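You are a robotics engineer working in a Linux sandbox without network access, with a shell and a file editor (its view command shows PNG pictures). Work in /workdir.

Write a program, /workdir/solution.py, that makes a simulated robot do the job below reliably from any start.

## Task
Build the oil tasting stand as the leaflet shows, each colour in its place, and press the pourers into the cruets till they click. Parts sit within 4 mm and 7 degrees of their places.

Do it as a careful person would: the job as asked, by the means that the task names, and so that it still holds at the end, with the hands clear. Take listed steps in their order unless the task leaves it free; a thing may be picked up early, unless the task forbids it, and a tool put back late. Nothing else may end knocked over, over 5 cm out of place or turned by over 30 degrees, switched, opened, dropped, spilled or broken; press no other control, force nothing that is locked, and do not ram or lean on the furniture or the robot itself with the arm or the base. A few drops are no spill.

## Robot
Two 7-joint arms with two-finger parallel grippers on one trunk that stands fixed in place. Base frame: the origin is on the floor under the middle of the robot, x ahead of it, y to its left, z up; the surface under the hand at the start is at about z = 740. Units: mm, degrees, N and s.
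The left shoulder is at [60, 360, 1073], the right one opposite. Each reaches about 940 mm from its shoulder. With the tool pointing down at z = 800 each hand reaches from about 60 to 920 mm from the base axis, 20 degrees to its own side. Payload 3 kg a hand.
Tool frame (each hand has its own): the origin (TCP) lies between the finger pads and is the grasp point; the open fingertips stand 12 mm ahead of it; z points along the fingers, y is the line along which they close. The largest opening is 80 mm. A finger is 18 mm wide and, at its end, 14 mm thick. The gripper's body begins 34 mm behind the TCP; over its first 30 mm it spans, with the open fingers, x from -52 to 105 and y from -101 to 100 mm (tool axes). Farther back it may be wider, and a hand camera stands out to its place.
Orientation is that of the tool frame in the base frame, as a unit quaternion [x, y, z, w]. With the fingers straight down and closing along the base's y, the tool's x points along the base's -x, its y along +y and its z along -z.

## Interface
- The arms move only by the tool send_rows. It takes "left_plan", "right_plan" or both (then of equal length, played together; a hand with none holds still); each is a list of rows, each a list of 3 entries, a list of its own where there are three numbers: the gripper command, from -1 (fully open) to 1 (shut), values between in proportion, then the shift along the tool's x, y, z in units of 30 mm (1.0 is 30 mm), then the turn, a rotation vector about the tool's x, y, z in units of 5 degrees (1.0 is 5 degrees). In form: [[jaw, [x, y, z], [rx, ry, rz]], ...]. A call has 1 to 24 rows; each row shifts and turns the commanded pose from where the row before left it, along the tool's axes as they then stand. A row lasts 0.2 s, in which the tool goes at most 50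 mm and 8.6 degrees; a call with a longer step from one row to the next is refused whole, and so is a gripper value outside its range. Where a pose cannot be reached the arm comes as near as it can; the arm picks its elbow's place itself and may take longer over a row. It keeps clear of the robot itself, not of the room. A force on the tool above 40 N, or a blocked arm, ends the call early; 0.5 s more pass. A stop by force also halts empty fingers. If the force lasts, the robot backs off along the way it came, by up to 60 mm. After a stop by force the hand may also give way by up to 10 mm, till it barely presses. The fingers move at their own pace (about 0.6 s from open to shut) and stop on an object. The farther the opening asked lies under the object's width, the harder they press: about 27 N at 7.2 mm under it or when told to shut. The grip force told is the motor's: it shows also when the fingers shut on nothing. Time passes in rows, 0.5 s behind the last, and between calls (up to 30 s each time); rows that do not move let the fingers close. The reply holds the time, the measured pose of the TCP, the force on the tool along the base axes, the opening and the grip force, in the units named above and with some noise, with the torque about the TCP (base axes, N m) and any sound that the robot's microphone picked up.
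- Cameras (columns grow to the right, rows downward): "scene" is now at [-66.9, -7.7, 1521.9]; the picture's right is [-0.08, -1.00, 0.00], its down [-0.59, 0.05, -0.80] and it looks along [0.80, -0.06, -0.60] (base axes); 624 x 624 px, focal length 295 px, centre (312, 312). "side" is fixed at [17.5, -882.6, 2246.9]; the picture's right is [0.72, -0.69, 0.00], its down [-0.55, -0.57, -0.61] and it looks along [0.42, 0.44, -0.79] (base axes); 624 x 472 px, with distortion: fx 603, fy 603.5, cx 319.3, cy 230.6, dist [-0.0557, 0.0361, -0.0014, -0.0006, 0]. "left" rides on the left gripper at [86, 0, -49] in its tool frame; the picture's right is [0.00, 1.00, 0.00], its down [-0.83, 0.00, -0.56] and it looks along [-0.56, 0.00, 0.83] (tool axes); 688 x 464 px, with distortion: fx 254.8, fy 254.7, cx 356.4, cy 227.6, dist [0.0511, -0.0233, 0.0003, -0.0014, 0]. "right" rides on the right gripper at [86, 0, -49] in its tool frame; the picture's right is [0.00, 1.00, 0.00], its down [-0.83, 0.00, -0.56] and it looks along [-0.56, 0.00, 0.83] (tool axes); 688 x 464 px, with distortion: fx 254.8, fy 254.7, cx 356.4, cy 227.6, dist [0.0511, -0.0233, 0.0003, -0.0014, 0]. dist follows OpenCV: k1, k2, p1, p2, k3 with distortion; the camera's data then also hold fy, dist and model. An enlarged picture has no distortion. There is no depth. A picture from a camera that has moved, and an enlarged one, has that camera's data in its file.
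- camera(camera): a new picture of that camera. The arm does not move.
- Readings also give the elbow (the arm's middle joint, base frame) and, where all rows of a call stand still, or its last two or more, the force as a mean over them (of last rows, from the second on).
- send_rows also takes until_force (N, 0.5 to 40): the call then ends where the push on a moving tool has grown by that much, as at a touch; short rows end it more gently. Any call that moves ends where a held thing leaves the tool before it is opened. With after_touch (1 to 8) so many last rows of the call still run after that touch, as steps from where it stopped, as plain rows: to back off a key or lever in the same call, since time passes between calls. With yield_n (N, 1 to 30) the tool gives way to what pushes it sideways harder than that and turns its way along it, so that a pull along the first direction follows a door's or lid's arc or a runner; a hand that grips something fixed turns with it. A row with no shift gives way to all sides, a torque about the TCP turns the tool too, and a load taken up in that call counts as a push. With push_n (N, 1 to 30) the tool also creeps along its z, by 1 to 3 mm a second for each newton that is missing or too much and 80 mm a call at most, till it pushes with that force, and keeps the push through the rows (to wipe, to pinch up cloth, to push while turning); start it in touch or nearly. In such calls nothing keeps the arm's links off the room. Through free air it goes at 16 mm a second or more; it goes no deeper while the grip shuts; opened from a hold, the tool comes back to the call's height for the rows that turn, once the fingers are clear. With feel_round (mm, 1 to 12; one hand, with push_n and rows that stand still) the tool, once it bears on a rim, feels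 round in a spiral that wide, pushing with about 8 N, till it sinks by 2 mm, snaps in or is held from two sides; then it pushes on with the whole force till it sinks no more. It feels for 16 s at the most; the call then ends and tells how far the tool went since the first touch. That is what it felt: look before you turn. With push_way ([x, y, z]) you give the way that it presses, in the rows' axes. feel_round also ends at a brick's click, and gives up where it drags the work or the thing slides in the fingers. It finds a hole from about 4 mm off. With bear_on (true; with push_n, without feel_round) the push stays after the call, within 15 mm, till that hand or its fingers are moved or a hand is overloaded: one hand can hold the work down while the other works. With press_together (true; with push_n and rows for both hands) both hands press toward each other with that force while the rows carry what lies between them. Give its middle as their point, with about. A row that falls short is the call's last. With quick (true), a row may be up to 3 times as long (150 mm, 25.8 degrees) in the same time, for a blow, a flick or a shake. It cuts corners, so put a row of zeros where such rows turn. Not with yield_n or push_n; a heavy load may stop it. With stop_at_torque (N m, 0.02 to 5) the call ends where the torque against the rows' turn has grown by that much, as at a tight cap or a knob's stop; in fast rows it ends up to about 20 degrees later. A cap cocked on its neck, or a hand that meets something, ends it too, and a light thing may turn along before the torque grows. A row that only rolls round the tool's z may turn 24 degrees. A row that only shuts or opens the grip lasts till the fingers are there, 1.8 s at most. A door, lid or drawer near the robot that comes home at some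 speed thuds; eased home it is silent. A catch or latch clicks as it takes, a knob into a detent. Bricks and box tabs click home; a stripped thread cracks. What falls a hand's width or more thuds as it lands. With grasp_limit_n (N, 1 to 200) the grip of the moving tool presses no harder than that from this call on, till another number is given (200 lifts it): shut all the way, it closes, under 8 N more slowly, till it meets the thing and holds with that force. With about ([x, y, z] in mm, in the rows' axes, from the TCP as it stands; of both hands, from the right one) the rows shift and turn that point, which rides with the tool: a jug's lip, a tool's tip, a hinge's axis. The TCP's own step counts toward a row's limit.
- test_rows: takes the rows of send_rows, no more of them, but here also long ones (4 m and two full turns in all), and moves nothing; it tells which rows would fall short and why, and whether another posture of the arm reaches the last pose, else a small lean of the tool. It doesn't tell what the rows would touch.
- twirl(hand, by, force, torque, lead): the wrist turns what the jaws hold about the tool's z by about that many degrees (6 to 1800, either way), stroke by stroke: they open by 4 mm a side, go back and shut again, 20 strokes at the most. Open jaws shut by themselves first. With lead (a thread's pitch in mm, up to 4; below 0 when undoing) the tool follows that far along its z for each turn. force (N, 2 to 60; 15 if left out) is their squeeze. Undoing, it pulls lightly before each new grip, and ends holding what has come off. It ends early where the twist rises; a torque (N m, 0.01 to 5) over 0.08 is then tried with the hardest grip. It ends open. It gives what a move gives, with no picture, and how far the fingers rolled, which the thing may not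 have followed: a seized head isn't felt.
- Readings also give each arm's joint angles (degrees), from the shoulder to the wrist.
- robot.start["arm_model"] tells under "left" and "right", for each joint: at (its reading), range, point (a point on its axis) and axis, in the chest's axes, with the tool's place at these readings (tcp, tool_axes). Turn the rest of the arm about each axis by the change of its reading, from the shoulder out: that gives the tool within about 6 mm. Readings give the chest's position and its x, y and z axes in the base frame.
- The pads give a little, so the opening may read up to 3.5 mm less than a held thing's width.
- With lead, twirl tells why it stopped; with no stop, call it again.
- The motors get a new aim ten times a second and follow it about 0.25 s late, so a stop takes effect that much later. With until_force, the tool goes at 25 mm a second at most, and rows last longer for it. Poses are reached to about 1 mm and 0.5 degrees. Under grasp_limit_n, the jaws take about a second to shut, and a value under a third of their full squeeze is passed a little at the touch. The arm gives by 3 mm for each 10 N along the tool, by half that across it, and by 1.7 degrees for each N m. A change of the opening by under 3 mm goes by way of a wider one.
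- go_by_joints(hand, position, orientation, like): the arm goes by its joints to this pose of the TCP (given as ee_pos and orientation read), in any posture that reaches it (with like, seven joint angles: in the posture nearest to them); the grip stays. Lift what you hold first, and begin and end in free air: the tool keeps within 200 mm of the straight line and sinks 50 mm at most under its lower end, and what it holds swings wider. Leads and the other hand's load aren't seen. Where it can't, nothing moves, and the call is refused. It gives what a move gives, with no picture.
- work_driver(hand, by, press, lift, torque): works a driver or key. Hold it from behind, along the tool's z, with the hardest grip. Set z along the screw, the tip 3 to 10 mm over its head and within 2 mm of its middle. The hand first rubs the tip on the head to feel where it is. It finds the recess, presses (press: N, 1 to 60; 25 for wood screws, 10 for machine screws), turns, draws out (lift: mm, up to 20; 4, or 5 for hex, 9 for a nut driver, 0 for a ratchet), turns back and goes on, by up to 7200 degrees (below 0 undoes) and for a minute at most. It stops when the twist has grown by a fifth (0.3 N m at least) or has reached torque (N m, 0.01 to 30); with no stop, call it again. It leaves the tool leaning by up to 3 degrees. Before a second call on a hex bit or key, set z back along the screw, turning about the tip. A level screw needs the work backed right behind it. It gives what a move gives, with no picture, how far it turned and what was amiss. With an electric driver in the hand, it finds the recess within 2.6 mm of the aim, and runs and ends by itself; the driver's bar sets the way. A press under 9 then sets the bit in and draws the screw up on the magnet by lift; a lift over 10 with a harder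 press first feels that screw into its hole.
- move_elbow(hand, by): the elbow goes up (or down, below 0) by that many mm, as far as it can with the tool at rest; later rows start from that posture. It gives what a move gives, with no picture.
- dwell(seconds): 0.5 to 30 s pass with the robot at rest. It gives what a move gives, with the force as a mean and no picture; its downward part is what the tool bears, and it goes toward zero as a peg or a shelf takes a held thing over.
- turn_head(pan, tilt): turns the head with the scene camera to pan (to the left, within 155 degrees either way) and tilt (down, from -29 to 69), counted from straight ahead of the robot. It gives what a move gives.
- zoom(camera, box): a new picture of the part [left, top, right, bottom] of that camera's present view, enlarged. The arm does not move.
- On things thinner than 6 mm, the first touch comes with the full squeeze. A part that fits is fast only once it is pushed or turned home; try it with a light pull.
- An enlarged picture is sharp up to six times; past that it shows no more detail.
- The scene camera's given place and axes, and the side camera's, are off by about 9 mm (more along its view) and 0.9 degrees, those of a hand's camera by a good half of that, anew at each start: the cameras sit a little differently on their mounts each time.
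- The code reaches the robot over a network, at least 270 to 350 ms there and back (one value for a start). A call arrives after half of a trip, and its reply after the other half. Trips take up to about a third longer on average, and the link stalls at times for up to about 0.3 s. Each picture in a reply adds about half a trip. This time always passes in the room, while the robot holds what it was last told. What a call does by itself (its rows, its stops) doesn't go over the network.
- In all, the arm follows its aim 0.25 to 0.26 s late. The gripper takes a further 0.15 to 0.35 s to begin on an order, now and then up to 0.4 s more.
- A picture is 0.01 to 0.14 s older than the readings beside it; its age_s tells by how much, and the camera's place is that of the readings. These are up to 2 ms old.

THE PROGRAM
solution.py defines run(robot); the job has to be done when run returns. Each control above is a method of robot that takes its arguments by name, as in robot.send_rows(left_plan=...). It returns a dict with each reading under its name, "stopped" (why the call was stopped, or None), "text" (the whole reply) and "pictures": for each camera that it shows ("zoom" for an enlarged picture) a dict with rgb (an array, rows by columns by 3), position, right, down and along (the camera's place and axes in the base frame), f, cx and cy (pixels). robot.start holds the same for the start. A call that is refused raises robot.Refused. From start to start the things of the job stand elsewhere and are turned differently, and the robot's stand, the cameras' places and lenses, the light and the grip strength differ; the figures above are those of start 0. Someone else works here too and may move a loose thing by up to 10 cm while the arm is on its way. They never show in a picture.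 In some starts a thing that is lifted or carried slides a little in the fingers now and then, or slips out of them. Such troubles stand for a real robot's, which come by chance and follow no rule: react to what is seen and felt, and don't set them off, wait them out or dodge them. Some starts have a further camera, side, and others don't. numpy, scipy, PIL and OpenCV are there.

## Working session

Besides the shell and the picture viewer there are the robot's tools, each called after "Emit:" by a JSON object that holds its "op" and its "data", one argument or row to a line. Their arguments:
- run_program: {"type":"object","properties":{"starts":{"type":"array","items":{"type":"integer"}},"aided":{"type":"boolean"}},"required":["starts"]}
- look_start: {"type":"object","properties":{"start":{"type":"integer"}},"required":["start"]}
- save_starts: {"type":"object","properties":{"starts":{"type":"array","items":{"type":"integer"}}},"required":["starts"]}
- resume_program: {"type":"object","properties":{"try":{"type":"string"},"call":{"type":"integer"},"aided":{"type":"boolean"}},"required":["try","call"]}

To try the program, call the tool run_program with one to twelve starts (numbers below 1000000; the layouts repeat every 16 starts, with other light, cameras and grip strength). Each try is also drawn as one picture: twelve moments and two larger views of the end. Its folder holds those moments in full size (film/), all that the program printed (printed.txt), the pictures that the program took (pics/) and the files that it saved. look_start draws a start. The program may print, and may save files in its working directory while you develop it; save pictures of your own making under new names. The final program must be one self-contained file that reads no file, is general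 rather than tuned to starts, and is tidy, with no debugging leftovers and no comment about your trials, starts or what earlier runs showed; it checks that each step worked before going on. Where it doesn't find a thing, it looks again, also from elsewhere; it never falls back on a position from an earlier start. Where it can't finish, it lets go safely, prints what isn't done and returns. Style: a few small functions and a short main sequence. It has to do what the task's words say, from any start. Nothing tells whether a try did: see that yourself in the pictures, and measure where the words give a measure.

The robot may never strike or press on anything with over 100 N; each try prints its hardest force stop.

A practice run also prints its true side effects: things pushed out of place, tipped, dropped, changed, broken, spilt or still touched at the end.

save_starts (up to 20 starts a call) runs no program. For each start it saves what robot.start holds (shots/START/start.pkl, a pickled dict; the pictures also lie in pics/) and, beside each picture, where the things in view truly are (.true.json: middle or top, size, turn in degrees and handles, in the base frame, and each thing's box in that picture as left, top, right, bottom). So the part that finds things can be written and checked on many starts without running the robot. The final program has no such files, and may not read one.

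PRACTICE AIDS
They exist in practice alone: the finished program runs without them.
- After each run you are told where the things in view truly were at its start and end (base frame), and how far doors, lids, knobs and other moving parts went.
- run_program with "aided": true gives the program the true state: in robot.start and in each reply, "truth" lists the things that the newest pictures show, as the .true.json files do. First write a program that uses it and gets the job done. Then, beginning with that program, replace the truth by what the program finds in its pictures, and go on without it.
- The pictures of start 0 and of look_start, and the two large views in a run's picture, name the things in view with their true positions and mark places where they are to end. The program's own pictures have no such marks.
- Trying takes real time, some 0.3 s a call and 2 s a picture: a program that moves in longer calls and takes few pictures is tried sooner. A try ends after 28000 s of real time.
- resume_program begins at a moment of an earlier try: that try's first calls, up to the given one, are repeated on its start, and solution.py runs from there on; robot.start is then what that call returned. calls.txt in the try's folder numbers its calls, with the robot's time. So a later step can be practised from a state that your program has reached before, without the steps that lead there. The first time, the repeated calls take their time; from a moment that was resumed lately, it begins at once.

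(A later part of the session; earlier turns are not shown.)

View /workdir/v/a.png

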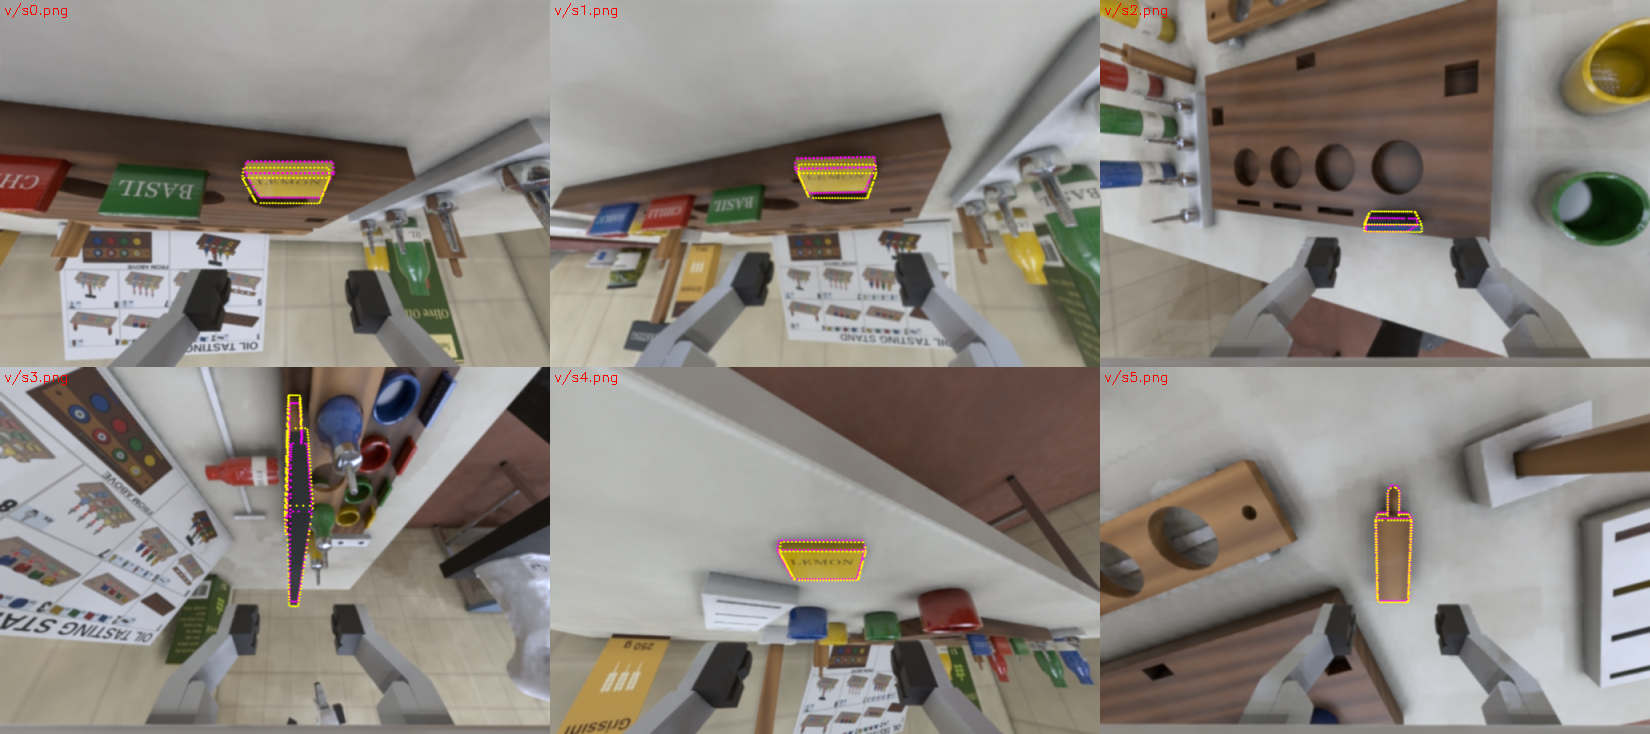

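```bash
cd /workdir && ls && wc -l src/*.py dev/*.py && cat build.sh && cat dev/record.py dev/drop.py
```

```text
__pycache__
ba0.pkl
ba0.py
ba1.py
build.sh
colours.py
dev
dims.py
explib.py
lg.py
meas.py
montage.py
pics
plantest.py
runs
shots
showlog.py
solution.py
src
start0
v
   347 src/a_geometry.py
    32 src/b0_camera.py
   306 src/b1_view.py
   107 src/c_plan.py
    95 src/d_arm.py
   214 src/e_bench.py
   346 src/f_job.py
   174 dev/aided.py
    26 dev/colstats.py
    35 dev/drop.py
    10 dev/ed.py
    32 dev/exp1.py
    16 dev/exp2.py
    18 dev/exp3.py
    25 dev/exp4.py
    65 dev/notes.py
    57 dev/offline.py
    39 dev/record.py
    17 dev/t_aim.py
    23 dev/t_bias.py
    18 dev/t_bias2.py
    17 dev/t_bias3.py
     8 dev/t_cal.py
    17 dev/t_cal2.py
    11 dev/t_cal3.py
     9 dev/t_cruet.py
    30 dev/t_dims.py
    36 dev/t_dims2.py
    19 dev/t_drop.py
    24 dev/t_fall.py
    16 dev/t_false.py
    12 dev/t_hold.py
     4 dev/t_leaf.py
    13 dev/t_leaf2.py
    10 dev/t_mask.py
    18 dev/t_parts.py
    54 dev/t_plan.py
    13 dev/t_pre.py
    15 dev/t_seek.py
    10 dev/t_sign.py
    12 dev/t_slips.py
    17 dev/t_small.py
    12 dev/t_survey.py
    11 dev/t_tmp.py
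    14 dev/t_track.py
    25 dev/t_wrist.py
  2429 total
#!/bin/sh
# dev build: program plus recorder; with an argument, also the drop hook
cd /workdir && cat src/*.py > solution.py
if [ -n "$1" ]; then printf '\n%s\n' "$1" >> solution.py; cat dev/drop.py >> solution.py; fi
cat dev/record.py >> solution.py && python3 -m py_compile solution.py && wc -l solution.py


import pickle, time, traceback
np.set_printoptions(suppress=True, precision=1, linewidth=170)
NOTES = []
def LOG(tag, thing, value, pose, expected, *more):
    NOTES.append(dict(call=len(REC.log) - 1, tag=tag, name=str(thing), value=value, pose=pose, expected=expected, more=more, state=STATE()))
def STATE():
    b = BENCH[0]
    return dict(table=b.table, colours=b.colours, things=[(t.kind.name if t.kind else [k.name for k in STEPS if k.rack is t.shape], t.colour, t.pose, t.seat) for t in [b.board] + b.parts + b.fixtures],
                cams={c.name: (c.error, c.white) for c in [b.head] + [a.camera for a in b.arms]}, loads={a.side: (b.parts.index(a.load), a.hold) for a in b.arms if a.load})
BENCH = []
_init = Bench.__init__
def _init2(self, robot):
    _init(self, robot); BENCH.append(self)
Bench.__init__ = _init2
class Recorder:
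    def __init__(s, robot):
        s._robot, s.start, s.Refused, s.log, s.tag, s.last = robot, robot.start, robot.Refused, [], None, robot.start
        s.log.append(('start', {}, s.strip(robot.start), None))
    def strip(s, r):
        r = dict(r); r['pictures'] = {k: {a: b for a, b in p.items() if a != 'rgb'} for k, p in r.get('pictures', {}).items()}
        return r
    def __getattr__(s, name):
        def call(**kw):
            r = getattr(s._robot, name)(**kw)
            s.log.append((name, kw, s.strip(r), s.tag)); s.tag = None
            if 'time_s' in r: s.last = r
            return r
        return call
_run = run
def run(robot):
    global REC
    REC = Recorder(robot); t0 = time.process_time()
    try: _run(REC)
    except Exception: print(traceback.format_exc())
    finally:
        pickle.dump(REC.log, open('log.pkl', 'wb')); pickle.dump(NOTES, open('notes.pkl', 'wb'))
        print('calls', len(REC.log), 'robot time', REC.last.get('time_s'), 'cpu', round(time.process_time() - t0))


# practice only: lets chosen parts go in mid-carry
_go, _build = Arm.go, build
DROP = dict(rng=None, count={}, at={})
def _go2(self, *goals):
    kind = self.load.kind.name if self.load else None
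    if kind and len(goals) > 1:
        if DROP['rng'] is None:
            DROP['rng'] = rng = np.random.default_rng(int(abs(np.sum(REC.start['pictures']['scene']['position'])) * 10) + DROP_SEED)
            DROP['at'] = {k.name: int(rng.integers(len(k.seats))) for k in STEPS if rng.uniform() < DROP_SHARE.get(k.name, 0)}
            print('drops', DROP['at'])
        DROP['count'][kind] = DROP['count'].get(kind, -1) + 1
        if DROP['count'][kind] == DROP['at'].get(kind):
            poses = sum([between(a, b, 25) + [b] for a, b in zip((self.pose, *goals), goals)], []) + [goals[-1]] * 4
            k = int(DROP['rng'].integers(2, len(poses) - 2))
            if k > 20: self.play(poses[:k - 10]); poses = poses[k - 10:]; k = 10
            rows = self.rows(poses[:k + 3])
            for row in rows[k - 1:]: row[0] = 1 - 2 * (self.gap + 10) / 80
            self.read(self.robot.send_rows(**{self.side + '_plan': rows}))
            print('DROP', self.load, len(REC.log), self.load.pose[:3, 3].round())
            self.play([self.pose]); self.play([self.pose])
    _go(self, *goals)
Arm.go = _go2
def build(bench, kind):
    try: _build(bench, kind)
    except Trouble as e:
        print('FAILED', e)
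        if kind not in (TILES, DISHES) and not (kind is CRUETS and len(bench.free_seats(kind)) == 1): raise
        for seat in bench.free_seats(kind):
            part = next(p for p in bench.parts if p.kind is kind and p.seat is None and seat in own_seats(bench, p))
            if part.pose is None: part.pose = shift(300, 0, 0)
            part.seat = seat
        if kind is CRUETS:
            part = bench.loose(POURERS)[-1]; part.seat = seat
```

```bash
cd /workdir && cat src/a_geometry.py src/b0_camera.py
```

```text
"""Builds the oil tasting stand in the order of its leaflet. Lengths in mm, angles in degrees."""
import contextlib
import functools
import itertools
from collections import namedtuple
from dataclasses import dataclass

import cv2
import numpy as np
from scipy.optimize import least_squares
from scipy.spatial import ConvexHull
from scipy.spatial.distance import cdist
from scipy.spatial.transform import Rotation


class Trouble(Exception):
    """A step went wrong; the text says how."""


# ---------------------------------------------------------------- poses (4 x 4 matrices)

def shift(x=0.0, y=0.0, z=0.0):
    pose = np.eye(4)
    pose[:3, 3] = x, y, z
    return pose


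def turn(x=0.0, y=0.0, z=0.0):
    pose = np.eye(4)
    pose[:3, :3] = cv2.Rodrigues(np.radians([x, y, z], dtype=float))[0]
    return pose


def nudge(six):
    return shift(*six[:3]) @ turn(*six[3:])


def inv(pose):
    return np.linalg.inv(pose)


def apply(pose, points):
    return points @ pose[:3, :3].T + pose[:3, 3]


def rotvec(pose):
    return Rotation.from_matrix(pose[:3, :3]).as_rotvec(degrees=True)


def heading(pose):
    """Which way a pose faces, told by its y axis, which stays level when it tips over."""
    return np.degrees(np.arctan2(-pose[0, 1], pose[1, 1]))


def lean(pose):
    return np.degrees(np.arccos(np.clip(pose[2, 2], -1, 1)))


def fallen(pose):
    return lean(pose) > 1


def wrap(angle, period=360):
    return (angle + period / 2) % period - period / 2


def distance(a, b):
    return np.linalg.norm(a[:3, 3] - b[:3, 3])


def angle(a, b):
    return np.linalg.norm(rotvec(inv(a) @ b))


def at_height(pose, z):
    return shift(z=z - pose[2, 3]) @ pose


def between(a, b, step):
    """Evenly spaced poses from a (left out) to b."""
    spin = rotvec(inv(a) @ b)
    count = int(np.ceil(max(distance(a, b) / step, angle(a, b) / 7.5, 1)))
    return [shift(*(b - a)[:3, 3] * t) @ a @ turn(*spin * t) for t in np.arange(1, count + 1) / count]


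def attitude(azimuth, pitch):
    """Fingers down, then pitched toward the azimuth; the camera rides on the far side."""
    return turn(z=azimuth) @ turn(y=-pitch) @ turn(x=180)


# ---------------------------------------------------------------- shapes
# A solid is convex: a stack of level rings. A thing's origin is the middle of its foot,
# with x pointing away from the person who faces it.

def circle(radius, z, x=0.0, y=0.0):
    a = np.linspace(0, 2 * np.pi, 48, endpoint=False)
    return np.c_[x + radius * np.cos(a), y + radius * np.sin(a), np.full(len(a), z)]


def oblong(depth, width, z, x=0.0, y=0.0, bevel=0.01):
    a, b = depth / 2, width / 2
    half = [(a, bevel - b), (a, b - bevel), (a - bevel, b), (bevel - a, b)]
    return np.array([(x + s * u, y + s * v, z) for s in (1, -1) for u, v in half])


def turned(*profile, x=0.0):
    return np.array([circle(radius, z, x) for radius, z in profile])


def block(depth, width, low, high, bevel=0.01, x=0.0, y=0.0):
    return np.array([oblong(depth, width, z, x, y, bevel) for z in (low, high)])


def resample(ring, step):
    """Points at even steps round a closed polygon, and the side that each lies on."""
    sides = np.roll(ring, -1, 0) - ring
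    lengths = np.linalg.norm(sides, axis=1)
    ends = np.cumsum(lengths)
    count = max(int(ends[-1] / step), 1)
    at = (np.arange(count) + 0.5) * ends[-1] / count
    side = np.minimum(np.searchsorted(ends, at), len(ring) - 1)
    share = 1 - (ends[side] - at) / np.maximum(lengths[side], 1e-9)
    return side, share


def on_ring(ring, side, share):
    return ring[side] + share[:, None] * (ring[(side + 1) % len(ring)] - ring[side])


def unit(vectors):
    return vectors / np.maximum(np.linalg.norm(vectors, axis=-1, keepdims=True), 1e-9)


def corners_of(boxes):
    picks = np.array(list(itertools.product((0, 1), repeat=3)))
    return np.where(picks, boxes[:, None, 1], boxes[:, None, 0]).reshape(-1, 3)


def box_distances(boxes, points):
    """How far each point lies from the nearest of the boxes; below 0 inside."""
    beyond = np.maximum(boxes[:, None, 0] - points, points - boxes[:, None, 1])
    return (np.linalg.norm(np.maximum(beyond, 0), axis=2) + np.minimum(beyond.max(2), 0)).min(0)


def edges_of(solid, step):
    """Points along a solid's edges, each with the edge's direction and the normals of its two faces."""
    along, rising = np.roll(solid, -1, 1) - solid, solid[1:] - solid[:-1]
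    cap = np.broadcast_to((0.0, 0.0, 1.0), solid[:1].shape)
    faces = np.concatenate([-cap, unit(np.cross(along[1:] + along[:-1], rising)), cap])
    rows = []
    for level, ring in enumerate(solid):
        side, share = resample(ring, step)
        rows.append(np.stack([on_ring(ring, side, share), along[level, side], *faces[level:level + 2, side]], 1))
    for level, up in enumerate(rising):
        count = round(np.linalg.norm(up, axis=1).mean() / step)
        rows += [np.stack([solid[level] + up * (k + 0.5) / count, up, faces[level + 1],
                           np.roll(faces[level + 1], 1, 0)], 1) for k in range(count)]
    return np.concatenate(rows)


class Shape:
    """Solids, and the rims of the holes in their top faces."""

    def __init__(self, solids, rims=(), step=2.0):
        self.corners = np.concatenate([solid.reshape(-1, 3) for solid in solids])
        self.height = self.corners[:, 2].max()
        self.boxes = np.array([(solid.min((0, 1)), solid.max((0, 1))) for solid in solids])
        self.hulls = [np.unique(ConvexHull(solid.reshape(-1, 3)).equations.round(3), axis=0) for solid in solids]
        self.edges = np.concatenate([edges_of(solid, step) for solid in solids]
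                                    + [edges_of(rim[None], step) * [[1], [1], [0], [0]] for rim in rims])
        rings = [low + (high - low) * t for solid in solids for low, high in zip(solid, solid[1:])
                 for t in np.linspace(1, 0, int(np.abs(high - low).max() / 6) + 1, endpoint=False)]
        self.skin = np.concatenate([on_ring(ring, *resample(ring, 6)) for ring in rings])
        cloud = np.random.default_rng(0).uniform(self.corners.min(0), self.corners.max(0), (2000, 3))
        inside = np.any([(cloud @ hull[:, :3].T + hull[:, 3] < -2).all(1) for hull in self.hulls], axis=0)
        self.core, self.middle = cloud[inside][:40], (self.corners.min(0) + self.corners.max(0)) / 2

    def lowest(self, pose):
        return (self.corners @ pose[2, :3]).min() + pose[2, 3]

    def resting(self, pose, level):
        """The pose, raised or lowered till the shape rests on the level."""
        return shift(z=level - self.lowest(pose)) @ pose

    def hides(self, eye, points, grown):
        """Which points this shape, grown by a margin, hides from the eye."""
        hidden = np.zeros(len(points), bool)
        for hull in self.hulls:
            start, end = hull[:, :3] @ eye + hull[:, 3] - grown, points @ hull[:, :3].T + hull[:, 3] - grown
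            crossing = start / (start - end + 1e-12)
            enters, leaves = np.where(end < start, crossing, 0).max(1), np.where(end < start, 1, crossing).min(1)
            hidden |= np.maximum(enters, 0) < np.minimum(leaves, 1)
        return hidden

    def outline(self, eye):
        """The points on the edges that show to the eye, and the edges' directions."""
        points, along, one, other = self.edges.transpose(1, 0, 2)
        facing = [((eye - points) * normal).sum(1) >= 0 for normal in (one, other)]
        shown = np.flatnonzero((facing[0] != facing[1]) | (facing[0] & ((one * other).sum(1) < 0.75)))
        shown = shown[~self.hides(eye, points[shown], -0.3)]
        return points[shown], unit(along[shown])


# ---------------------------------------------------------------- the kit

COLOURS = "yellow", "green", "red", "blue"
LANES = (102, 34, -34, -102)                # left to right, on the board
BOARD_TOP, SEAT_DEPTH = 24.0, 14.0
SEAT = BOARD_TOP - SEAT_DEPTH
BOARD_EDGE = BOARD_TOP - 1.5                # edges are bevelled; the shapes give them where they show
BOARD = Shape([block(188, 360, 2, BOARD_EDGE)],
              [oblong(7.2, 45.2, BOARD_EDGE, -80, y) for y in LANES]
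              + [circle(24.9, BOARD_EDGE, -34, y) for y in LANES]
              + [oblong(25, 25, BOARD_EDGE, 36, y) for y in (156, -156)] + [oblong(14.8, 25, BOARD_EDGE, 79)], 4.0)
TILE = Shape([block(5.6, 42.8, 0, 39.3)])
DISH = Shape([turned((22.5, 0), (24, 1.5), (24, 28.2), (22.8, 28.7))], [circle(20.4, 28.7)])
POST = Shape([block(24, 24, 0, 63.6, 0.5), turned((4, 62), (4, 81), (2.8, 83), (1, 84))])
RAIL = Shape([block(57, 344, 0, 8.7)],
             [circle(23.3, 8.7, 0, y) for y in LANES] + [circle(4.8, 8.7, 0, y) for y in (156, -156)], 4.0)
CRUET = Shape([turned((20.7, 0), (21.7, 1), (21.7, 74), (19.3, 84), (9, 101)), turned((11.9, 88), (11.9, 113.3))],
              [circle(7.1, 113.3)])
POURER = Shape([turned((6, -13), (6, 1)), turned((11.1, 0), (11.1, 12.3)), turned((4.4, 11), (2.1, 44))], step=1.5)
SIGN = Shape([block(14, 24, 0, 179, 0.8), block(8, 130, 177, 221)])
# The leaflet leans back; its origin is under the middle of the row of discs in its plan of the stand.
LEAFLET = Shape([np.array([oblong(4, 424, 0, -15, 101), oblong(4, 424, 264, 135, 101)])], step=50.0)
DISC_HEIGHT, DISC_SIZE, DISC_PITCH = 30.8, 17.0, 25.1

ANY_WAY, UPRIGHT, LYING = range(-180, 180, 15), np.eye(4), turn(y=90)


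@dataclass(eq=False)
class Grip:
    """A way to hold a part that stands, or that lies with its top ahead."""
    at: tuple                               # where the fingertips' lowest edge comes to
    width: float                            # the part's width there
    opening: float                          # the fingers' opening on their way to it
    azimuths: tuple = (0,)                  # the ways that the hand may face
    spins: tuple = (0,)                     # by how much the part may be turned about its axis when it is put
    pitches: tuple = range(0, 60, 5)
    cost: float = 0                         # how much is against this grip
    tip: float = 0                          # how far it tips the part to reach it
    firm: bool = True                       # whether it will do for building the part in
    lying: bool = False

    @property
    def frame(self):
        """The frame, on the part, that the grip is given in."""
        return inv(LYING) if self.lying else UPRIGHT

    def hands(self, pitch):
        """The hand's poses on the part."""
        tips = 12 * np.cos(np.radians(pitch)) + 9 * abs(np.sin(np.radians(pitch)))
        return [self.frame @ shift(*self.at) @ shift(z=tips) @ attitude(azimuth, pitch) for azimuth in self.azimuths]


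@dataclass(eq=False)
class Kind:
    """A kind of part."""
    name: str
    shape: Shape
    seats: list                             # its places on the board
    grips: list = ()
    falls: list = ()                        # the attitudes in which it may end when it drops
    rests: list = ()                        # those in which it may be set aside
    colour: str = None                      # None: that of its lane
    yaws: range = None                      # how it may be turned as it stands ready; None: it is round
    stands: float = 0                       # how high it stands ready
    rack: Shape = None                      # and in what
    host: "Kind" = None                     # what takes it in at its seat
    entry: float = SEAT_DEPTH               # and how deep


def seats(x, ys, z):
    return [shift(x, y, z) for y in ys]


def attitudes(tilts, rolls=(0,), yaws=ANY_WAY):
    return [turn(z=yaw) @ turn(x=roll) @ turn(y=tilt) for tilt in tilts for roll in rolls for yaw in yaws]


def righting_grips(at, width, spins=(0,)):
    """Grips that stand a fallen part up again."""
    return [Grip(at, width, width + more, (0,), spins, (-30, -25, -20), cost, lying=True)
            for more, cost in ((18, 0), (8, 3))]


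def shifting_grips(at, width, azimuths=(0, 180)):
    """Grips that move a fallen part as it lies."""
    return [Grip(at, width, width + more, azimuths, (0,), range(-15, 46, 15), cost, firm=False, lying=True)
            for more, cost in ((18, 0), (8, 3))]


LAID_DOWN = attitudes([90], yaws=ANY_WAY[::2])
BASE = Kind("board", BOARD, [UPRIGHT], colour="walnut", yaws=range(-21, 22, 3))
TILES = Kind("tile", TILE, seats(-80, LANES, SEAT),
             [Grip((0, 0, 19), 44, 58), Grip((0, 0, 26), 44, 54, cost=2), *righting_grips((34, 0, -4), 44),
              *shifting_grips((20, 0, -4), 44), *shifting_grips((20, 0, -4), 40, (90, -90))],
             attitudes((0, 15, 30, 50, 70, 90), (-25, 0, 25)), LAID_DOWN,
             yaws=range(-45, 46, 15), stands=5, rack=Shape([block(54, 58, -5, 12)]), host=BASE)
DISHES = Kind("dish", DISH, seats(-34, LANES, SEAT),
              [Grip((0, 0, 17), 47, 66, ANY_WAY, ANY_WAY), Grip((0, 0, 17), 47, 55, ANY_WAY, ANY_WAY, cost=3),
               *righting_grips((22, 0, -6), 47), *shifting_grips((14, 0, -6), 47)],
              [UPRIGHT, *attitudes((15, 30, 50, 70, 90))],
              [UPRIGHT, *attitudes([20], yaws=ANY_WAY[::2]), *LAID_DOWN], host=BASE)
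POSTS = Kind("post", POST, seats(36, (156, -156), SEAT),
             [Grip((0, 0, 42), 24, 44, (0, 90, -90)), Grip((0, 0, 68), 8, 28, ANY_WAY, cost=2, firm=False),
              *righting_grips((50, 0, -6), 24, (0, 90, -90)), *shifting_grips((20, 0, -4), 24),
              *shifting_grips((50, 0, -4), 24), *shifting_grips((74, 0, -5), 8)],
             attitudes((0, 20, 45, 70, 90, 110), (-30, 0, 30)), attitudes([0], yaws=(0, 20, -20)) + LAID_DOWN,
             "oak", range(-45, 45, 10), host=BASE)
RAILS = Kind("rail", RAIL, seats(36, [0], SEAT + 65.5),
             [Grip((0, 0, 2), 22, 44), Grip((0, -68, 2), 22, 44, cost=4)],
             attitudes(range(-30, 31, 15), range(-15, 16, 5), range(-20, 21, 4)), [],
             "oak", range(-16, 17, 2), 12, host=BASE, entry=20)
CRUETS = Kind("cruet", CRUET, seats(36, LANES, BOARD_TOP),
              [Grip((0, 0, 99), 24, 46, ANY_WAY, ANY_WAY), *righting_grips((102, 0, -6), 24, ANY_WAY),
               *shifting_grips((45, 0, -6), 43)],
              [UPRIGHT, *attitudes(range(15, 120, 15))], [UPRIGHT, *LAID_DOWN], host=RAILS, entry=60)
POURERS = Kind("pourer", POURER, seats(36, LANES, BOARD_TOP + 115),
               [Grip((0, 0, 3), 22, 40, ANY_WAY, ANY_WAY), *righting_grips((11, 0, -6), 22, ANY_WAY),
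                *shifting_grips((6, 0, -6), 22)],
               [UPRIGHT, *attitudes((25, 50, 75, 90, 105))], LAID_DOWN,
               "steel", None, 18, Shape([block(36, 36, -18, -2)]), CRUETS, 13)
SIGNS = Kind("sign", SIGN, seats(79, [0], SEAT),
             [Grip((0, side * 10, 190), 8, 38, [side * 90], pitches=range(-25, 10, 5), cost=2 * tip, tip=tip)
              for side in (1, -1) for tip in (0, 2, 3, 4)] + righting_grips((150, 0, -6), 24)
             + shifting_grips((140, 0, -6), 24),
             attitudes((0, 10, 80, 90, 100), yaws=range(0, 360, 8)), LAID_DOWN,
             "slate", range(-45, 46, 15), 5, Shape([block(44, 54, -5, 20)]), BASE)
STEPS = TILES, DISHES, POSTS, RAILS, CRUETS, POURERS, SIGNS


@dataclass(eq=False)
class Thing:
    """Something on the table. A part has a kind; once it is built in, it also has the number of its seat."""
    shape: Shape
    pose: np.ndarray = None
    colour: str = None
    kind: Kind = None
    seat: int = None
    last: np.ndarray = None                 # where it was before it went missing

    def lose(self):
        self.pose, self.last = None, self.pose

    def __str__(self):
        return f"{self.colour} {self.kind.name}"


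# ---------------------------------------------------------------- cameras

def camera_pose(picture):
    pose = shift(*picture["position"])
    pose[:3, :3] = Rotation.from_matrix(np.c_[picture["right"], picture["down"], picture["along"]]).as_matrix()
    return pose


class Camera:
    """A camera on the head or on a hand, and how far it sits off its given place."""

    def __init__(self, robot, name, picture, arm=None):
        self.robot, self.name, self.arm = robot, name, arm
        self.error, self.white = np.eye(4), None
        self.mount = inv(arm.pose) @ camera_pose(picture) if arm else camera_pose(picture)
        self.f, self.centre = picture["f"], np.array([picture["cx"], picture["cy"]])
        self.size = np.array(picture["rgb"].shape[1::-1])

    def look(self, points=None, margin=0.0):
        """A picture, enlarged to hold the points with a margin round them."""
        low, high = np.zeros(2), self.size
        if points is not None:
            seen = apply(inv((self.arm.pose @ self.mount if self.arm else self.mount) @ self.error), points)
            depth = np.maximum(seen[:, 2:], 20)
            pixels, border = seen[:, :2] / depth * self.f + self.centre, margin / depth * self.f
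            low, high = (pixels - border).min(0), (pixels + border).max(0)
        span = self.size * np.clip(((high - low) / self.size).max(), 1 / 6, 1)
        low = np.clip((low + high - span) / 2, 0, self.size - span)
        reply = self.robot.zoom(camera=self.name, box=[int(v) for v in (*low, *low + span)])
        return View(reply["pictures"]["zoom"], self)
```

```bash
cd /workdir && cat src/b1_view.py src/c_plan.py
```

```text
# ---------------------------------------------------------------- seeing

HUES = {"yellow": (38, 64, 0.25), "green": (85, 175, 0.13), "red": (-25, 11, 0.3), "blue": (205, 245, 0.2),
        "oak": (24, 37, 0.33), "walnut": (9, 26, 0.18)}      # least hue, most hue, least saturation
FAINT_EDGE = 0.015
TILE_PRINT = np.array([(-3, y, z) for y in range(-16, 17) for z in range(23, 31)], float)
TABLE = np.array([(x, y) for x in range(480, 1040, 3) for y in range(-640, 640, 3)], float)


def sample(image, pixels):
    flat = pixels.reshape(-1, 2).astype(np.float32)
    padded = np.resize(flat, (len(flat) // 1024 + 1, 1024, 2))
    values = cv2.remap(image, padded, None, cv2.INTER_LINEAR)
    return values.reshape(-1, *image.shape[2:])[:len(flat)].reshape(*pixels.shape[:-1], *image.shape[2:])


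class View:
    """A picture, and the geometry that goes with it."""

    def __init__(self, picture, camera):
        self.camera, self.given = camera, camera_pose(picture)
        self.f, self.centre = picture["f"], np.array([picture["cx"], picture["cy"]]) - 0.5
        self.size = np.array(picture["rgb"].shape[1::-1])
        rgb = cv2.GaussianBlur(picture["rgb"].astype(np.float32), (0, 0), 1.0)
        if camera.white is None:
            grey = rgb[rgb.min(2) > 0.65 * rgb.max(2)]
            camera.white = np.median(grey[grey.sum(1) > np.median(grey.sum(1))], axis=0)
        self.rgb = rgb / camera.white
        light = 8 * (cv2.blur(self.rgb.mean(2), (7, 7))[..., None] + 0.2)
        dx, dy = cv2.Sobel(self.rgb, -1, 1, 0) / light, cv2.Sobel(self.rgb, -1, 0, 1) / light
        self.slopes = np.dstack([(dx * dx).mean(2), (dy * dy).mean(2), (dx * dy).mean(2)])
        xx, yy, xy = cv2.split(self.slopes)
        self.grain = {0: np.dstack([xx - yy, 2 * xy]) / (xx + yy + FAINT_EDGE ** 2)[..., None]}
        self.hand, self.covers = camera.arm.hand() if camera.arm else [], {}

    @property
    def eye(self):
        return self.given @ self.camera.error

    def project(self, points, eye=None):
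        seen = apply(inv(self.eye if eye is None else eye), points)
        return seen[..., :2] / np.maximum(seen[..., 2:], 1) * self.f + self.centre

    def scale(self, point):
        """Pixels to the mm at a point."""
        return self.f / max(apply(inv(self.eye), point)[2], 40)

    def shows(self, points, others):
        """Which points lie in the picture, and not behind the hand or the other things."""
        pixels = self.project(points)
        shown = ((pixels > 3) & (pixels < self.size - 4)).all(1)
        for other in [*self.hand, *others]:
            key = other.shape, other.pose.tobytes()
            if key not in self.covers:
                covered = self.project(apply(other.pose, other.shape.corners))
                self.covers[key] = covered.min(0) - 8, covered.max(0) + 8, inv(other.pose)
            low, high, back = self.covers[key]
            near = shown & ((pixels > low) & (pixels < high)).all(1)
            if near.any():
                shown[near] = ~other.shape.hides(apply(back, self.eye[:3, 3]), apply(back, points[near]), 1.0)
        return shown

    def outline(self, shape, pose, others):
        """The shape's points that should show as edges, their pixels, and the directions across them."""
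        points, along = shape.outline(apply(inv(pose), self.eye[:3, 3]))
        pixels = self.project(apply(pose, points))
        steps = self.project(apply(pose, points + along * 0.1)) - pixels
        depths = apply(inv(self.eye) @ pose, points)[:, 2]
        lengths = np.linalg.norm(steps, axis=1) * depths * self.shows(apply(pose, points), others)
        even = np.diff(np.floor(np.cumsum(lengths) / max(lengths.max(initial=0), 1e-9)), prepend=0) > 0
        return points[even], pixels[even], unit(steps[even])[:, ::-1] * (1, -1)

    def match(self, shape, pose, others, reach):
        """The outline's points, the directions across it, the edges met that way, and how plain they are."""
        points, pixels, across = self.outline(shape, pose, others)
        span = max(reach * self.scale(pose[:3, 3]), 1.5)
        steps = np.arange(-np.ceil(span) - 1, np.ceil(span) + 1.1, 0.5)
        xx, yy, xy = sample(self.slopes, pixels[:, None] + across[:, None] * steps[:, None]).transpose(2, 0, 1)
        a, b = across.T[:, :, None]
        strength = np.sqrt(np.maximum((a * a - b * b) * (xx - yy) + 4 * a * b * xy, 0))
        before, at, after = strength[:, :-2], strength[:, 1:-1], strength[:, 2:]
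        worth = (at >= before) * (at > after) * at / (at + FAINT_EDGE) * np.exp(-0.5 * (steps[1:-1] / span) ** 2)
        best = np.arange(len(points)), worth.argmax(1)
        between_steps = (before - after)[best] / np.minimum((before - 2 * at + after)[best], -1e-9) / 4
        offset = steps[1:-1][best[1]] + np.clip(between_steps, -0.5, 0.5)
        plain = (worth[best] > 0) * at[best] ** 2 / (at[best] ** 2 + FAINT_EDGE ** 2)
        return points, across, pixels + across * offset[:, None], plain

    def misfit(self, match, pose, eye=None):
        """How far each matched point lies from its edge, in shares of what is to be expected."""
        points, across, edges, _ = match
        expected = max(0.25 * self.scale(pose[:3, 3]), 0.4)
        return ((self.project(apply(pose, points), eye) - edges) * across).sum(1) / expected

    def support(self, shape, pose, others=()):
        """The share of the outline that the picture bears out."""
        match = self.match(shape, pose, others, 1.0)
        return (match[3] * np.exp(-(self.misfit(match, pose) / 3) ** 2)).sum() / (len(match[3]) + 10)

    def mask(self, colour):
        hue, saturation, value = cv2.split(cv2.cvtColor(self.rgb, cv2.COLOR_RGB2HSV))
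        if colour == "slate":
            return np.maximum((saturation < 0.4) & (value < 0.45), self.mask("oak"))
        if colour == "steel":
            glinting = cv2.blur(np.linalg.norm(self.grain[0], axis=2), (7, 7)) > 0.3
            return ((saturation < 0.25) & glinting).astype(np.float32)
        low, high, least = HUES[colour]
        return (((hue - low) % 360 < high - low) & (saturation > least)).astype(np.float32)

    def likeness(self, shape, poses, others, blur):
        """For poses close to the first one: how well the outline lies on edges that run its way."""
        points, _, across = self.outline(shape, poses[0], others)
        every = slice(None, None, len(points) // 150 + 1)
        sigma = np.ceil(2 * blur * self.scale(poses[0, :3, 3])) / 2
        if sigma not in self.grain:
            self.grain[sigma] = cv2.GaussianBlur(self.grain[0], (0, 0), sigma)
        a, b = across[every].T
        met = sample(self.grain[sigma], self.project(placed(poses, points[every])))
        return (met * np.c_[a * a - b * b, 2 * a * b]).sum((1, 2)) / (len(a) + 10)


def placed(poses, points):
    return points @ poses[:, :3, :3].transpose(0, 2, 1) + poses[:, None, :3, 3]


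def soften(misfit, weight):
    return np.sign(misfit) * np.sqrt(weight * np.log1p(misfit ** 2))


def best(scored):
    return max(scored, key=lambda one: one[0], default=(0.0, None))


def settle(view, shape, pose, play, others=(), pivot=None):
    """Fits a pose to the edges. The play tells how far it may be off along and about the pivot's axes."""
    pivot, play = pose if pivot is None else pivot, np.array(play, float)
    rest, level = inv(pivot) @ pose, shape.lowest(pose)

    def moved(shares):
        new = pivot @ nudge(shares * play) @ rest
        return new if play[2] else shape.resting(new, level)

    count = min(int(6 * np.prod(1 + play / (1, 1, 1, 2, 2, 2))), 3000)
    tries = np.r_[np.zeros((1, 6)), np.random.default_rng(0).uniform(-1, 1, (count, 6))]
    scores = view.likeness(shape, np.array([moved(t) for t in tries]), others, 0.7)
    shares = tries[(scores * (1 - 0.15 * (tries[:, play > 0] ** 2).mean(1))).argmax()]
    for reach in (2.0, 1.2, 0.8, 0.8):
        match = view.match(shape, moved(shares), others, reach)
        shares = least_squares(lambda s: np.r_[soften(view.misfit(match, moved(s)), match[3]), 2 * s],
                               shares, max_nfev=12).x
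    return moved(shares)


def likeliest(view, shape, cases, others=(), pivot=None):
    """Settles each case, a pose with its play and the doubt in it. Returns the best support, and that fit."""
    fits = [(settle(view, shape, pose, play, others, pivot), doubt) for pose, play, doubt in cases]
    return best((view.support(shape, fit, others) - doubt, fit) for fit, doubt in fits)


def racked(kind, pose):
    return [Thing(kind.rack, pose)] if kind.rack and not fallen(pose) else []


def around(pose, radius):
    return TABLE[np.linalg.norm(TABLE - pose[:2, 3], axis=1) < radius]


def showing(views, shape, pose, others):
    """The views that show a shape, weighted by how well; in all the weights come to nearly 1."""
    shares = {view: view.shows(apply(pose, shape.core), others).mean() for view in views}
    worths = {view: share * min(view.scale(pose[:3, 3]), 2 if view.hand else 0.7)
              for view, share in shares.items() if share > 0.2}
    return {view: worth / (sum(worths.values()) + 0.05) for view, worth in worths.items()}


def colour_masks(views, colour, others):
    """Where each view shows a colour that the other things do not account for."""
    masks = {view: view.mask(colour) for view in views}
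    for view, twin in itertools.product(views, others):
        for box in twin.shape.boxes if twin.colour == colour else []:
            corners = apply(twin.pose, corners_of(box[None]))
            cv2.fillConvexPoly(masks[view], cv2.convexHull(view.project(corners).astype(np.int32)), 0)
    return masks


def guesses(masks, kind, stances, area, others):
    """The few poses, of all stances at all spots of the area, that would best explain the pictures."""
    shape, scored = kind.shape, {}
    blobs = {view: cv2.dilate(mask, np.ones((7, 7))) for view, mask in masks.items()}

    @functools.cache
    def coloured_spots(z):
        spots = np.c_[area, np.full(len(area), z)]
        spots = spots[sum(sample(blob, view.project(spots)) for view, blob in blobs.items()) > 0]
        for other in others:
            spots = spots[box_distances(other.shape.boxes, apply(inv(other.pose), spots)) > 0]
        return spots[:, :2]

    for stance in stances:
        middle = apply(stance, shape.middle)
        spots = coloured_spots(round(middle[2] / 3) * 3)
        poses = np.tile(stance, (len(spots), 1, 1))
        poses[:, :2, 3] += spots - middle[:2]
        covers = {view: sample(mask, view.project(placed(poses, shape.core))).mean(1) for view, mask in masks.items()}
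        most = np.max(list(covers.values()), axis=0)
        patches = np.where(most > 0.3, (spots // 40) @ (100, 1), 0)
        for patch in np.unique(patches[patches > 0]):
            near = np.flatnonzero(patches == patch)
            near = near[np.argsort(-most[near])]
            beside, scores = [*others, *racked(kind, poses[near[0]])], np.zeros(len(near))
            for view, weight in showing(masks, shape, poses[near[0]], beside).items():
                scores += weight * view.likeness(shape, poses[near], beside, 1.3) * covers[view][near] ** 0.5
            scored[scores.max()] = poses[near[scores.argmax()]]
    return [scored[score] for score in sorted(scored, reverse=True)[:6]]


def by_its_print(view, pose):
    """A fallen tile's pose with its printed face up and its top at the edge that the print is near."""
    def ink(variant):
        return np.sqrt(sample(view.slopes, view.project(apply(variant, TILE_PRINT)))[:, :2].sum(1)).mean()

    middle = shift(*TILE.middle)
    return max((pose @ middle @ turn(x=by) @ inv(middle) for by in (0, 90, 180, 270)), key=ink)


def fitted(view, kind, pose, others, play):
    """The pose of a part that stands or lies near the given one, fitted to a view. Only a close view tells a height."""
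    if not fallen(pose):
        return settle(view, kind.shape, pose, (play, play, 0, 0, 0, kind.yaws.step * play / 6 if kind.yaws else 0), others)
    swing = min(1000 / np.ptp(kind.shape.corners, axis=0).max(), 10)
    rock = swing if kind.yaws else 0
    pivot = shift(*apply(pose, kind.shape.middle)) @ turn(z=heading(pose))
    cases = [(pose, (play, play, 0, 0, 0, swing), 0), (pose, (play, play, 0, rock, swing, swing), 0.1)]
    pose = likeliest(view, kind.shape, cases, others, pivot)[1]
    pose = by_its_print(view, pose) if kind is TILES and lean(pose) > 40 else pose
    cases = [(pose, (2, 2, 0, 0, 0, 2), 0), (pose, (play, play, 5, rock / 2, swing / 2, swing / 2), 0.08)]
    return likeliest(view, kind.shape, cases[:1 + (distance(view.eye, pose) < 220)], others, pivot)[1]


def judge(masks, kind, pose, others, play=3.0):
    """How plainly the pictures show a part near a pose, by its edges and its colour, and where exactly."""
    beside, fits = [*others, *racked(kind, pose)], [(0.0, pose)]
    for view, weight in showing(masks, kind.shape, pose, beside).items():
        fit = fitted(view, kind, pose, beside, play)
        core = apply(fit, kind.shape.core)
        filled = sample(masks[view], view.project(core))[view.shows(core, beside)]
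        fits.append((weight * view.support(kind.shape, fit, beside) * min(2 * filled.sum() / (len(filled) + 1), 1), fit))
    return sum(quality for quality, _ in fits), best(fits)[1]


def find(masks, kind, stances, area, others=()):
    """How plainly the pictures show a part in one of the stances, somewhere in the area, and its pose."""
    return best(judge(masks, kind, pose, others) for pose in guesses(masks, kind, stances, area, others))


def sight_board(view, levels, yaws, area):
    """The board's pose as a view has it whose camera may sit well off its given place, and the support for it."""
    stances = [shift(z=level) @ turn(z=yaw) for level in levels for yaw in yaws]
    poses = guesses({view: view.mask(BASE.colour)}, BASE, stances, area, ())
    return likeliest(view, BOARD, [(pose, (4, 4, 6, 0.7, 0.7, 0.7), 0) for pose in poses])


def calibrate(sightings):
    """From views of the board, each with its rough pose: its true pose, and how the cameras sit on their mounts."""
    cameras = list({view.camera: None for view, _ in sightings})
    matches = [(view, view.match(BOARD, seen, (), 0.8)) for view, seen in sightings]
    spreads = np.array([(5, 5, 5, 0.5, 0.5, 0.5) if camera.arm else (9, 9, 12, 0.9, 0.9, 0.9) for camera in cameras])

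    def unpack(values):
        board = shift(*sightings[-1][1][:3, 3] + values[:3]) @ turn(z=heading(sightings[-1][1]) + values[3])
        return board, dict(zip(cameras, map(nudge, values[4:].reshape(-1, 6) * spreads)))

    def misfits(values):
        board, errors = unpack(values)
        return np.concatenate([view.misfit(match, board, view.given @ errors[view.camera]) * match[3]
                               for view, match in matches] + [values[4:]])

    rough = least_squares(misfits, np.zeros(4 + spreads.size), loss="soft_l1").x
    board, errors = unpack(least_squares(misfits, rough, loss="cauchy").x)
    for camera in cameras:
        camera.error = errors[camera]
    return board


def read_leaflet(view, table):
    """The colours from left to right in the leaflet's plan, and the leaflet's pose; None if the plan is not seen."""
    discs, dark = [], (view.rgb.max(2) < 0.75).astype(np.float32)
    for colour in COLOURS:
        _, _, boxes, middles = cv2.connectedComponentsWithStats(view.mask(colour).astype(np.uint8))
        discs.append([])
        for (*_, width, height, area), middle in zip(boxes[1:], middles[1:]):
            ray = view.eye[:3, :3] @ np.r_[(middle - view.centre) / view.f, 1]
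            place = view.eye[:3, 3] + ray * (table + DISC_HEIGHT - view.eye[2, 3]) / ray[2]
            size = DISC_SIZE * view.scale(place)
            rim = sample(dark, middle + circle(0.75 * size, 0)[:, :2]).mean()
            if 0.7 < width / size < 1.35 and area > 0.65 * width * height > 0.3 * size ** 2 and rim > 0.7:
                discs[-1].append((colour, place))
    for row in itertools.product(*discs):
        colours, places = zip(*sorted(row, key=lambda disc: -disc[1][1]))
        across = (places[0] - places[3]) / 3
        if abs(np.linalg.norm(across) - DISC_PITCH) < 2 and np.abs(np.diff(places, axis=0) + across).max() < 3:
            middle = np.mean(places, axis=0)
            return colours, shift(*middle[:2], table) @ turn(z=np.degrees(np.arctan2(-across[0], across[1])))
    return None


# ---------------------------------------------------------------- room for the hand

HAND_BOXES = np.array([
    [(-22, -102, -50), (22, 102, -34)], [(-32, -104, -98), (32, 104, -50)],      # palm
    [(-52, -16, -82), (-28, 16, -40)], [(-48, -92, -160), (48, 92, -98)],        # its back, flange
    [(72, -15, -72), (105, 15, -34)], [(30, -7, -84), (75, 7, -58)]], float)     # camera, its stalk
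FINGER_BOXES = np.array([[(-9, 0, -7), (9, 14, 12)], [(-10, 8, -15), (10, 20, -7)],
                         [(-11, 6, -34), (11, 26.5, -15)]], float)
FINGER = Shape([block(*(high - low)[:2], low[2], high[2], y=(low + high)[1] / 2) for low, high in FINGER_BOXES])
PALM = Shape([block(44, 204, -50, -34)], step=50.0)
GROUND = np.array([[(-230, -900, -40), (600, 900, 2)], [(-95, -181, 0), (95, 181, 26)]], float)     # table, board
WRIST_BACK, WRIST_OFFSET, WRIST_RADIUS = 207.0, 88.0, 55.0
UPPER_ARM, FOREARM, ARM_LENGTH = 326.6, 392.8, 714.0
SIDESTEPS = (-70, 0), (-50, 60), (-50, -60), (0, 80), (0, -80)


def finger_boxes(gap):
    one = FINGER_BOXES + (0, gap / 2, 0)
    return np.concatenate([one, np.sort(one * (1, -1, 1), axis=1)])


def headroom(bench, pose, points):
    """How far the points, given in the frame of a pose, stay from the table and the board."""
    return box_distances(GROUND, apply(inv(bench.board.pose) @ pose, points)).min()


def wrist_balls(arm, pose):
    """Middles of the balls that the wrist may fill, in the tool's frame. It juts out roughly toward the elbow."""
    elbow, joint = arm.shoulder, np.array([(WRIST_OFFSET, y, -WRIST_BACK) for y in (0, -70, 70)])
    for _ in range(3):
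        x, y, _ = apply(inv(pose), elbow)
        jut = np.degrees(np.arctan2(y, x))
        span = apply(pose @ turn(z=jut), joint[0]) - arm.shoulder
        length = np.linalg.norm(span)
        lift = np.arcsin(span[2] / length) + np.arccos(
            np.clip((UPPER_ARM ** 2 + length ** 2 - FOREARM ** 2) / (2 * UPPER_ARM * length), -1, 1))
        elbow = arm.shoulder + UPPER_ARM * np.r_[np.cos(lift) * unit(span[:2]), np.sin(lift)]
    easing = np.clip((-45 - (wrap(arm.outward * jut + 45) - 45)) * 0.6, -50, 50) * arm.outward
    return np.concatenate([apply(turn(z=jut + swing), joint) for swing in (0, easing)] + [[(0, 0, -WRIST_BACK)]])


def clearance(bench, arm, poses, gap, obstacles):
    """The least distance of a hand at these poses, and of its load, from the ground and the obstacles' points."""
    boxes, least = np.concatenate([HAND_BOXES, finger_boxes(gap)]), 99.0
    for pose in poses:
        points, balls = apply(inv(pose), obstacles), wrist_balls(arm, pose)
        near = points[(np.abs(points - (25, 0, -70)) < (110, 135, 115)).all(1)]
        wrist = cdist(balls, points[points[:, 2] < -120]).min(initial=headroom(bench, pose, balls)) - WRIST_RADIUS
        least = box_distances(boxes, near).min(initial=min(least, wrist, headroom(bench, pose, corners_of(HAND_BOXES))))
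        if arm.load:
            least = min(least, headroom(bench, pose @ arm.hold, arm.load.shape.corners))
            least = box_distances(arm.load.shape.boxes, apply(inv(arm.hold), points)).min(initial=least)
        if least < 0:
            break
    return least


def roll(arm, pose):
    """How far a hand is turned, the way that its wrist goes farthest, from having its camera on the far side."""
    x, y = pose[:2, 3] - arm.shoulder[:2]
    return wrap(arm.outward * (heading(pose) + 180 - np.degrees(np.arctan2(y, x))) - 120) + 120


def strain(arm, pose):
    """How awkward a pose is for an arm; infinite where it is out of reach."""
    x, y, z = apply(inv(pose), arm.shoulder)
    stretch, rolled = np.hypot(np.hypot(x, y) - WRIST_OFFSET, z + WRIST_BACK), roll(arm, pose)
    if stretch > ARM_LENGTH or not -28 < rolled < 270:
        return np.inf
    outward = pose[:2, 3] - arm.shoulder[:2]
    forward = np.degrees(np.arcsin(pose[:2, 2] @ unit(outward)))
    cramped = max(forward - 25 - (np.linalg.norm(outward) - 480) / 10, 0)
    return max(stretch - 680, 0) / 8 + abs(rolled - 10) / 50 + max(-rolled - 10, rolled - 140, 0) / 20 + cramped / 8


def swing_round(arm, a, b):
    """The corner, if one is needed, that takes a hand from a to b the way round that its wrist allows."""
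    by = arm.outward * (roll(arm, b) - roll(arm, a))
    by += wrap(heading(b) - heading(a) - by)
    pitch = np.degrees(np.arcsin([a[2, 0], b[2, 0]])).mean()
    return [shift(*(a + b)[:3, 3] / 2) @ attitude(heading(a) + 180 + by / 2, pitch)] if abs(by) > 120 else []


def route(bench, arm, goal):
    """The corners of a free way to the goal: out of the tight place, across, and in again. A load is kept low."""
    def room(*corners):
        if any(strain(arm, corner) == np.inf for corner in corners[1:]):
            return -np.inf
        poses = sum((between(a, b, 15) for a, b in zip(corners, corners[1:])), [corners[0]])
        return clearance(bench, arm, poses, max(arm.opening, arm.gap), obstacles)

    def ways_out(end, z, sidesteps):
        top, needed = at_height(end, max(z, end[2, 3])), min(room(end) - 1, 10)
        ways = [[top]] + [[shift(*step) @ pose for pose in way] for step in sidesteps for way in ([top], [end, top])]
        return [way for way in ways if room(way[-1]) > 15 and room(end, *way) > needed][:3]

    obstacles = bench.obstacles(arm.load)
    heights = np.arange(min(arm.pose[2, 3], goal[2, 3]), bench.table + 420, 20)
    for sidesteps in ((), SIDESTEPS):
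        for z in sorted(heights, key=lambda z: z < bench.table + 150 and not arm.load):
            for out, back in itertools.product(ways_out(arm.pose, z, sidesteps), ways_out(goal, z, sidesteps)):
                middle = swing_round(arm, out[-1], back[-1])
                if room(out[-1], *middle, back[-1]) > 15:
                    return *out, *middle, *back[::-1], goal
    raise Trouble(f"the {arm.side} hand finds no free way")
```

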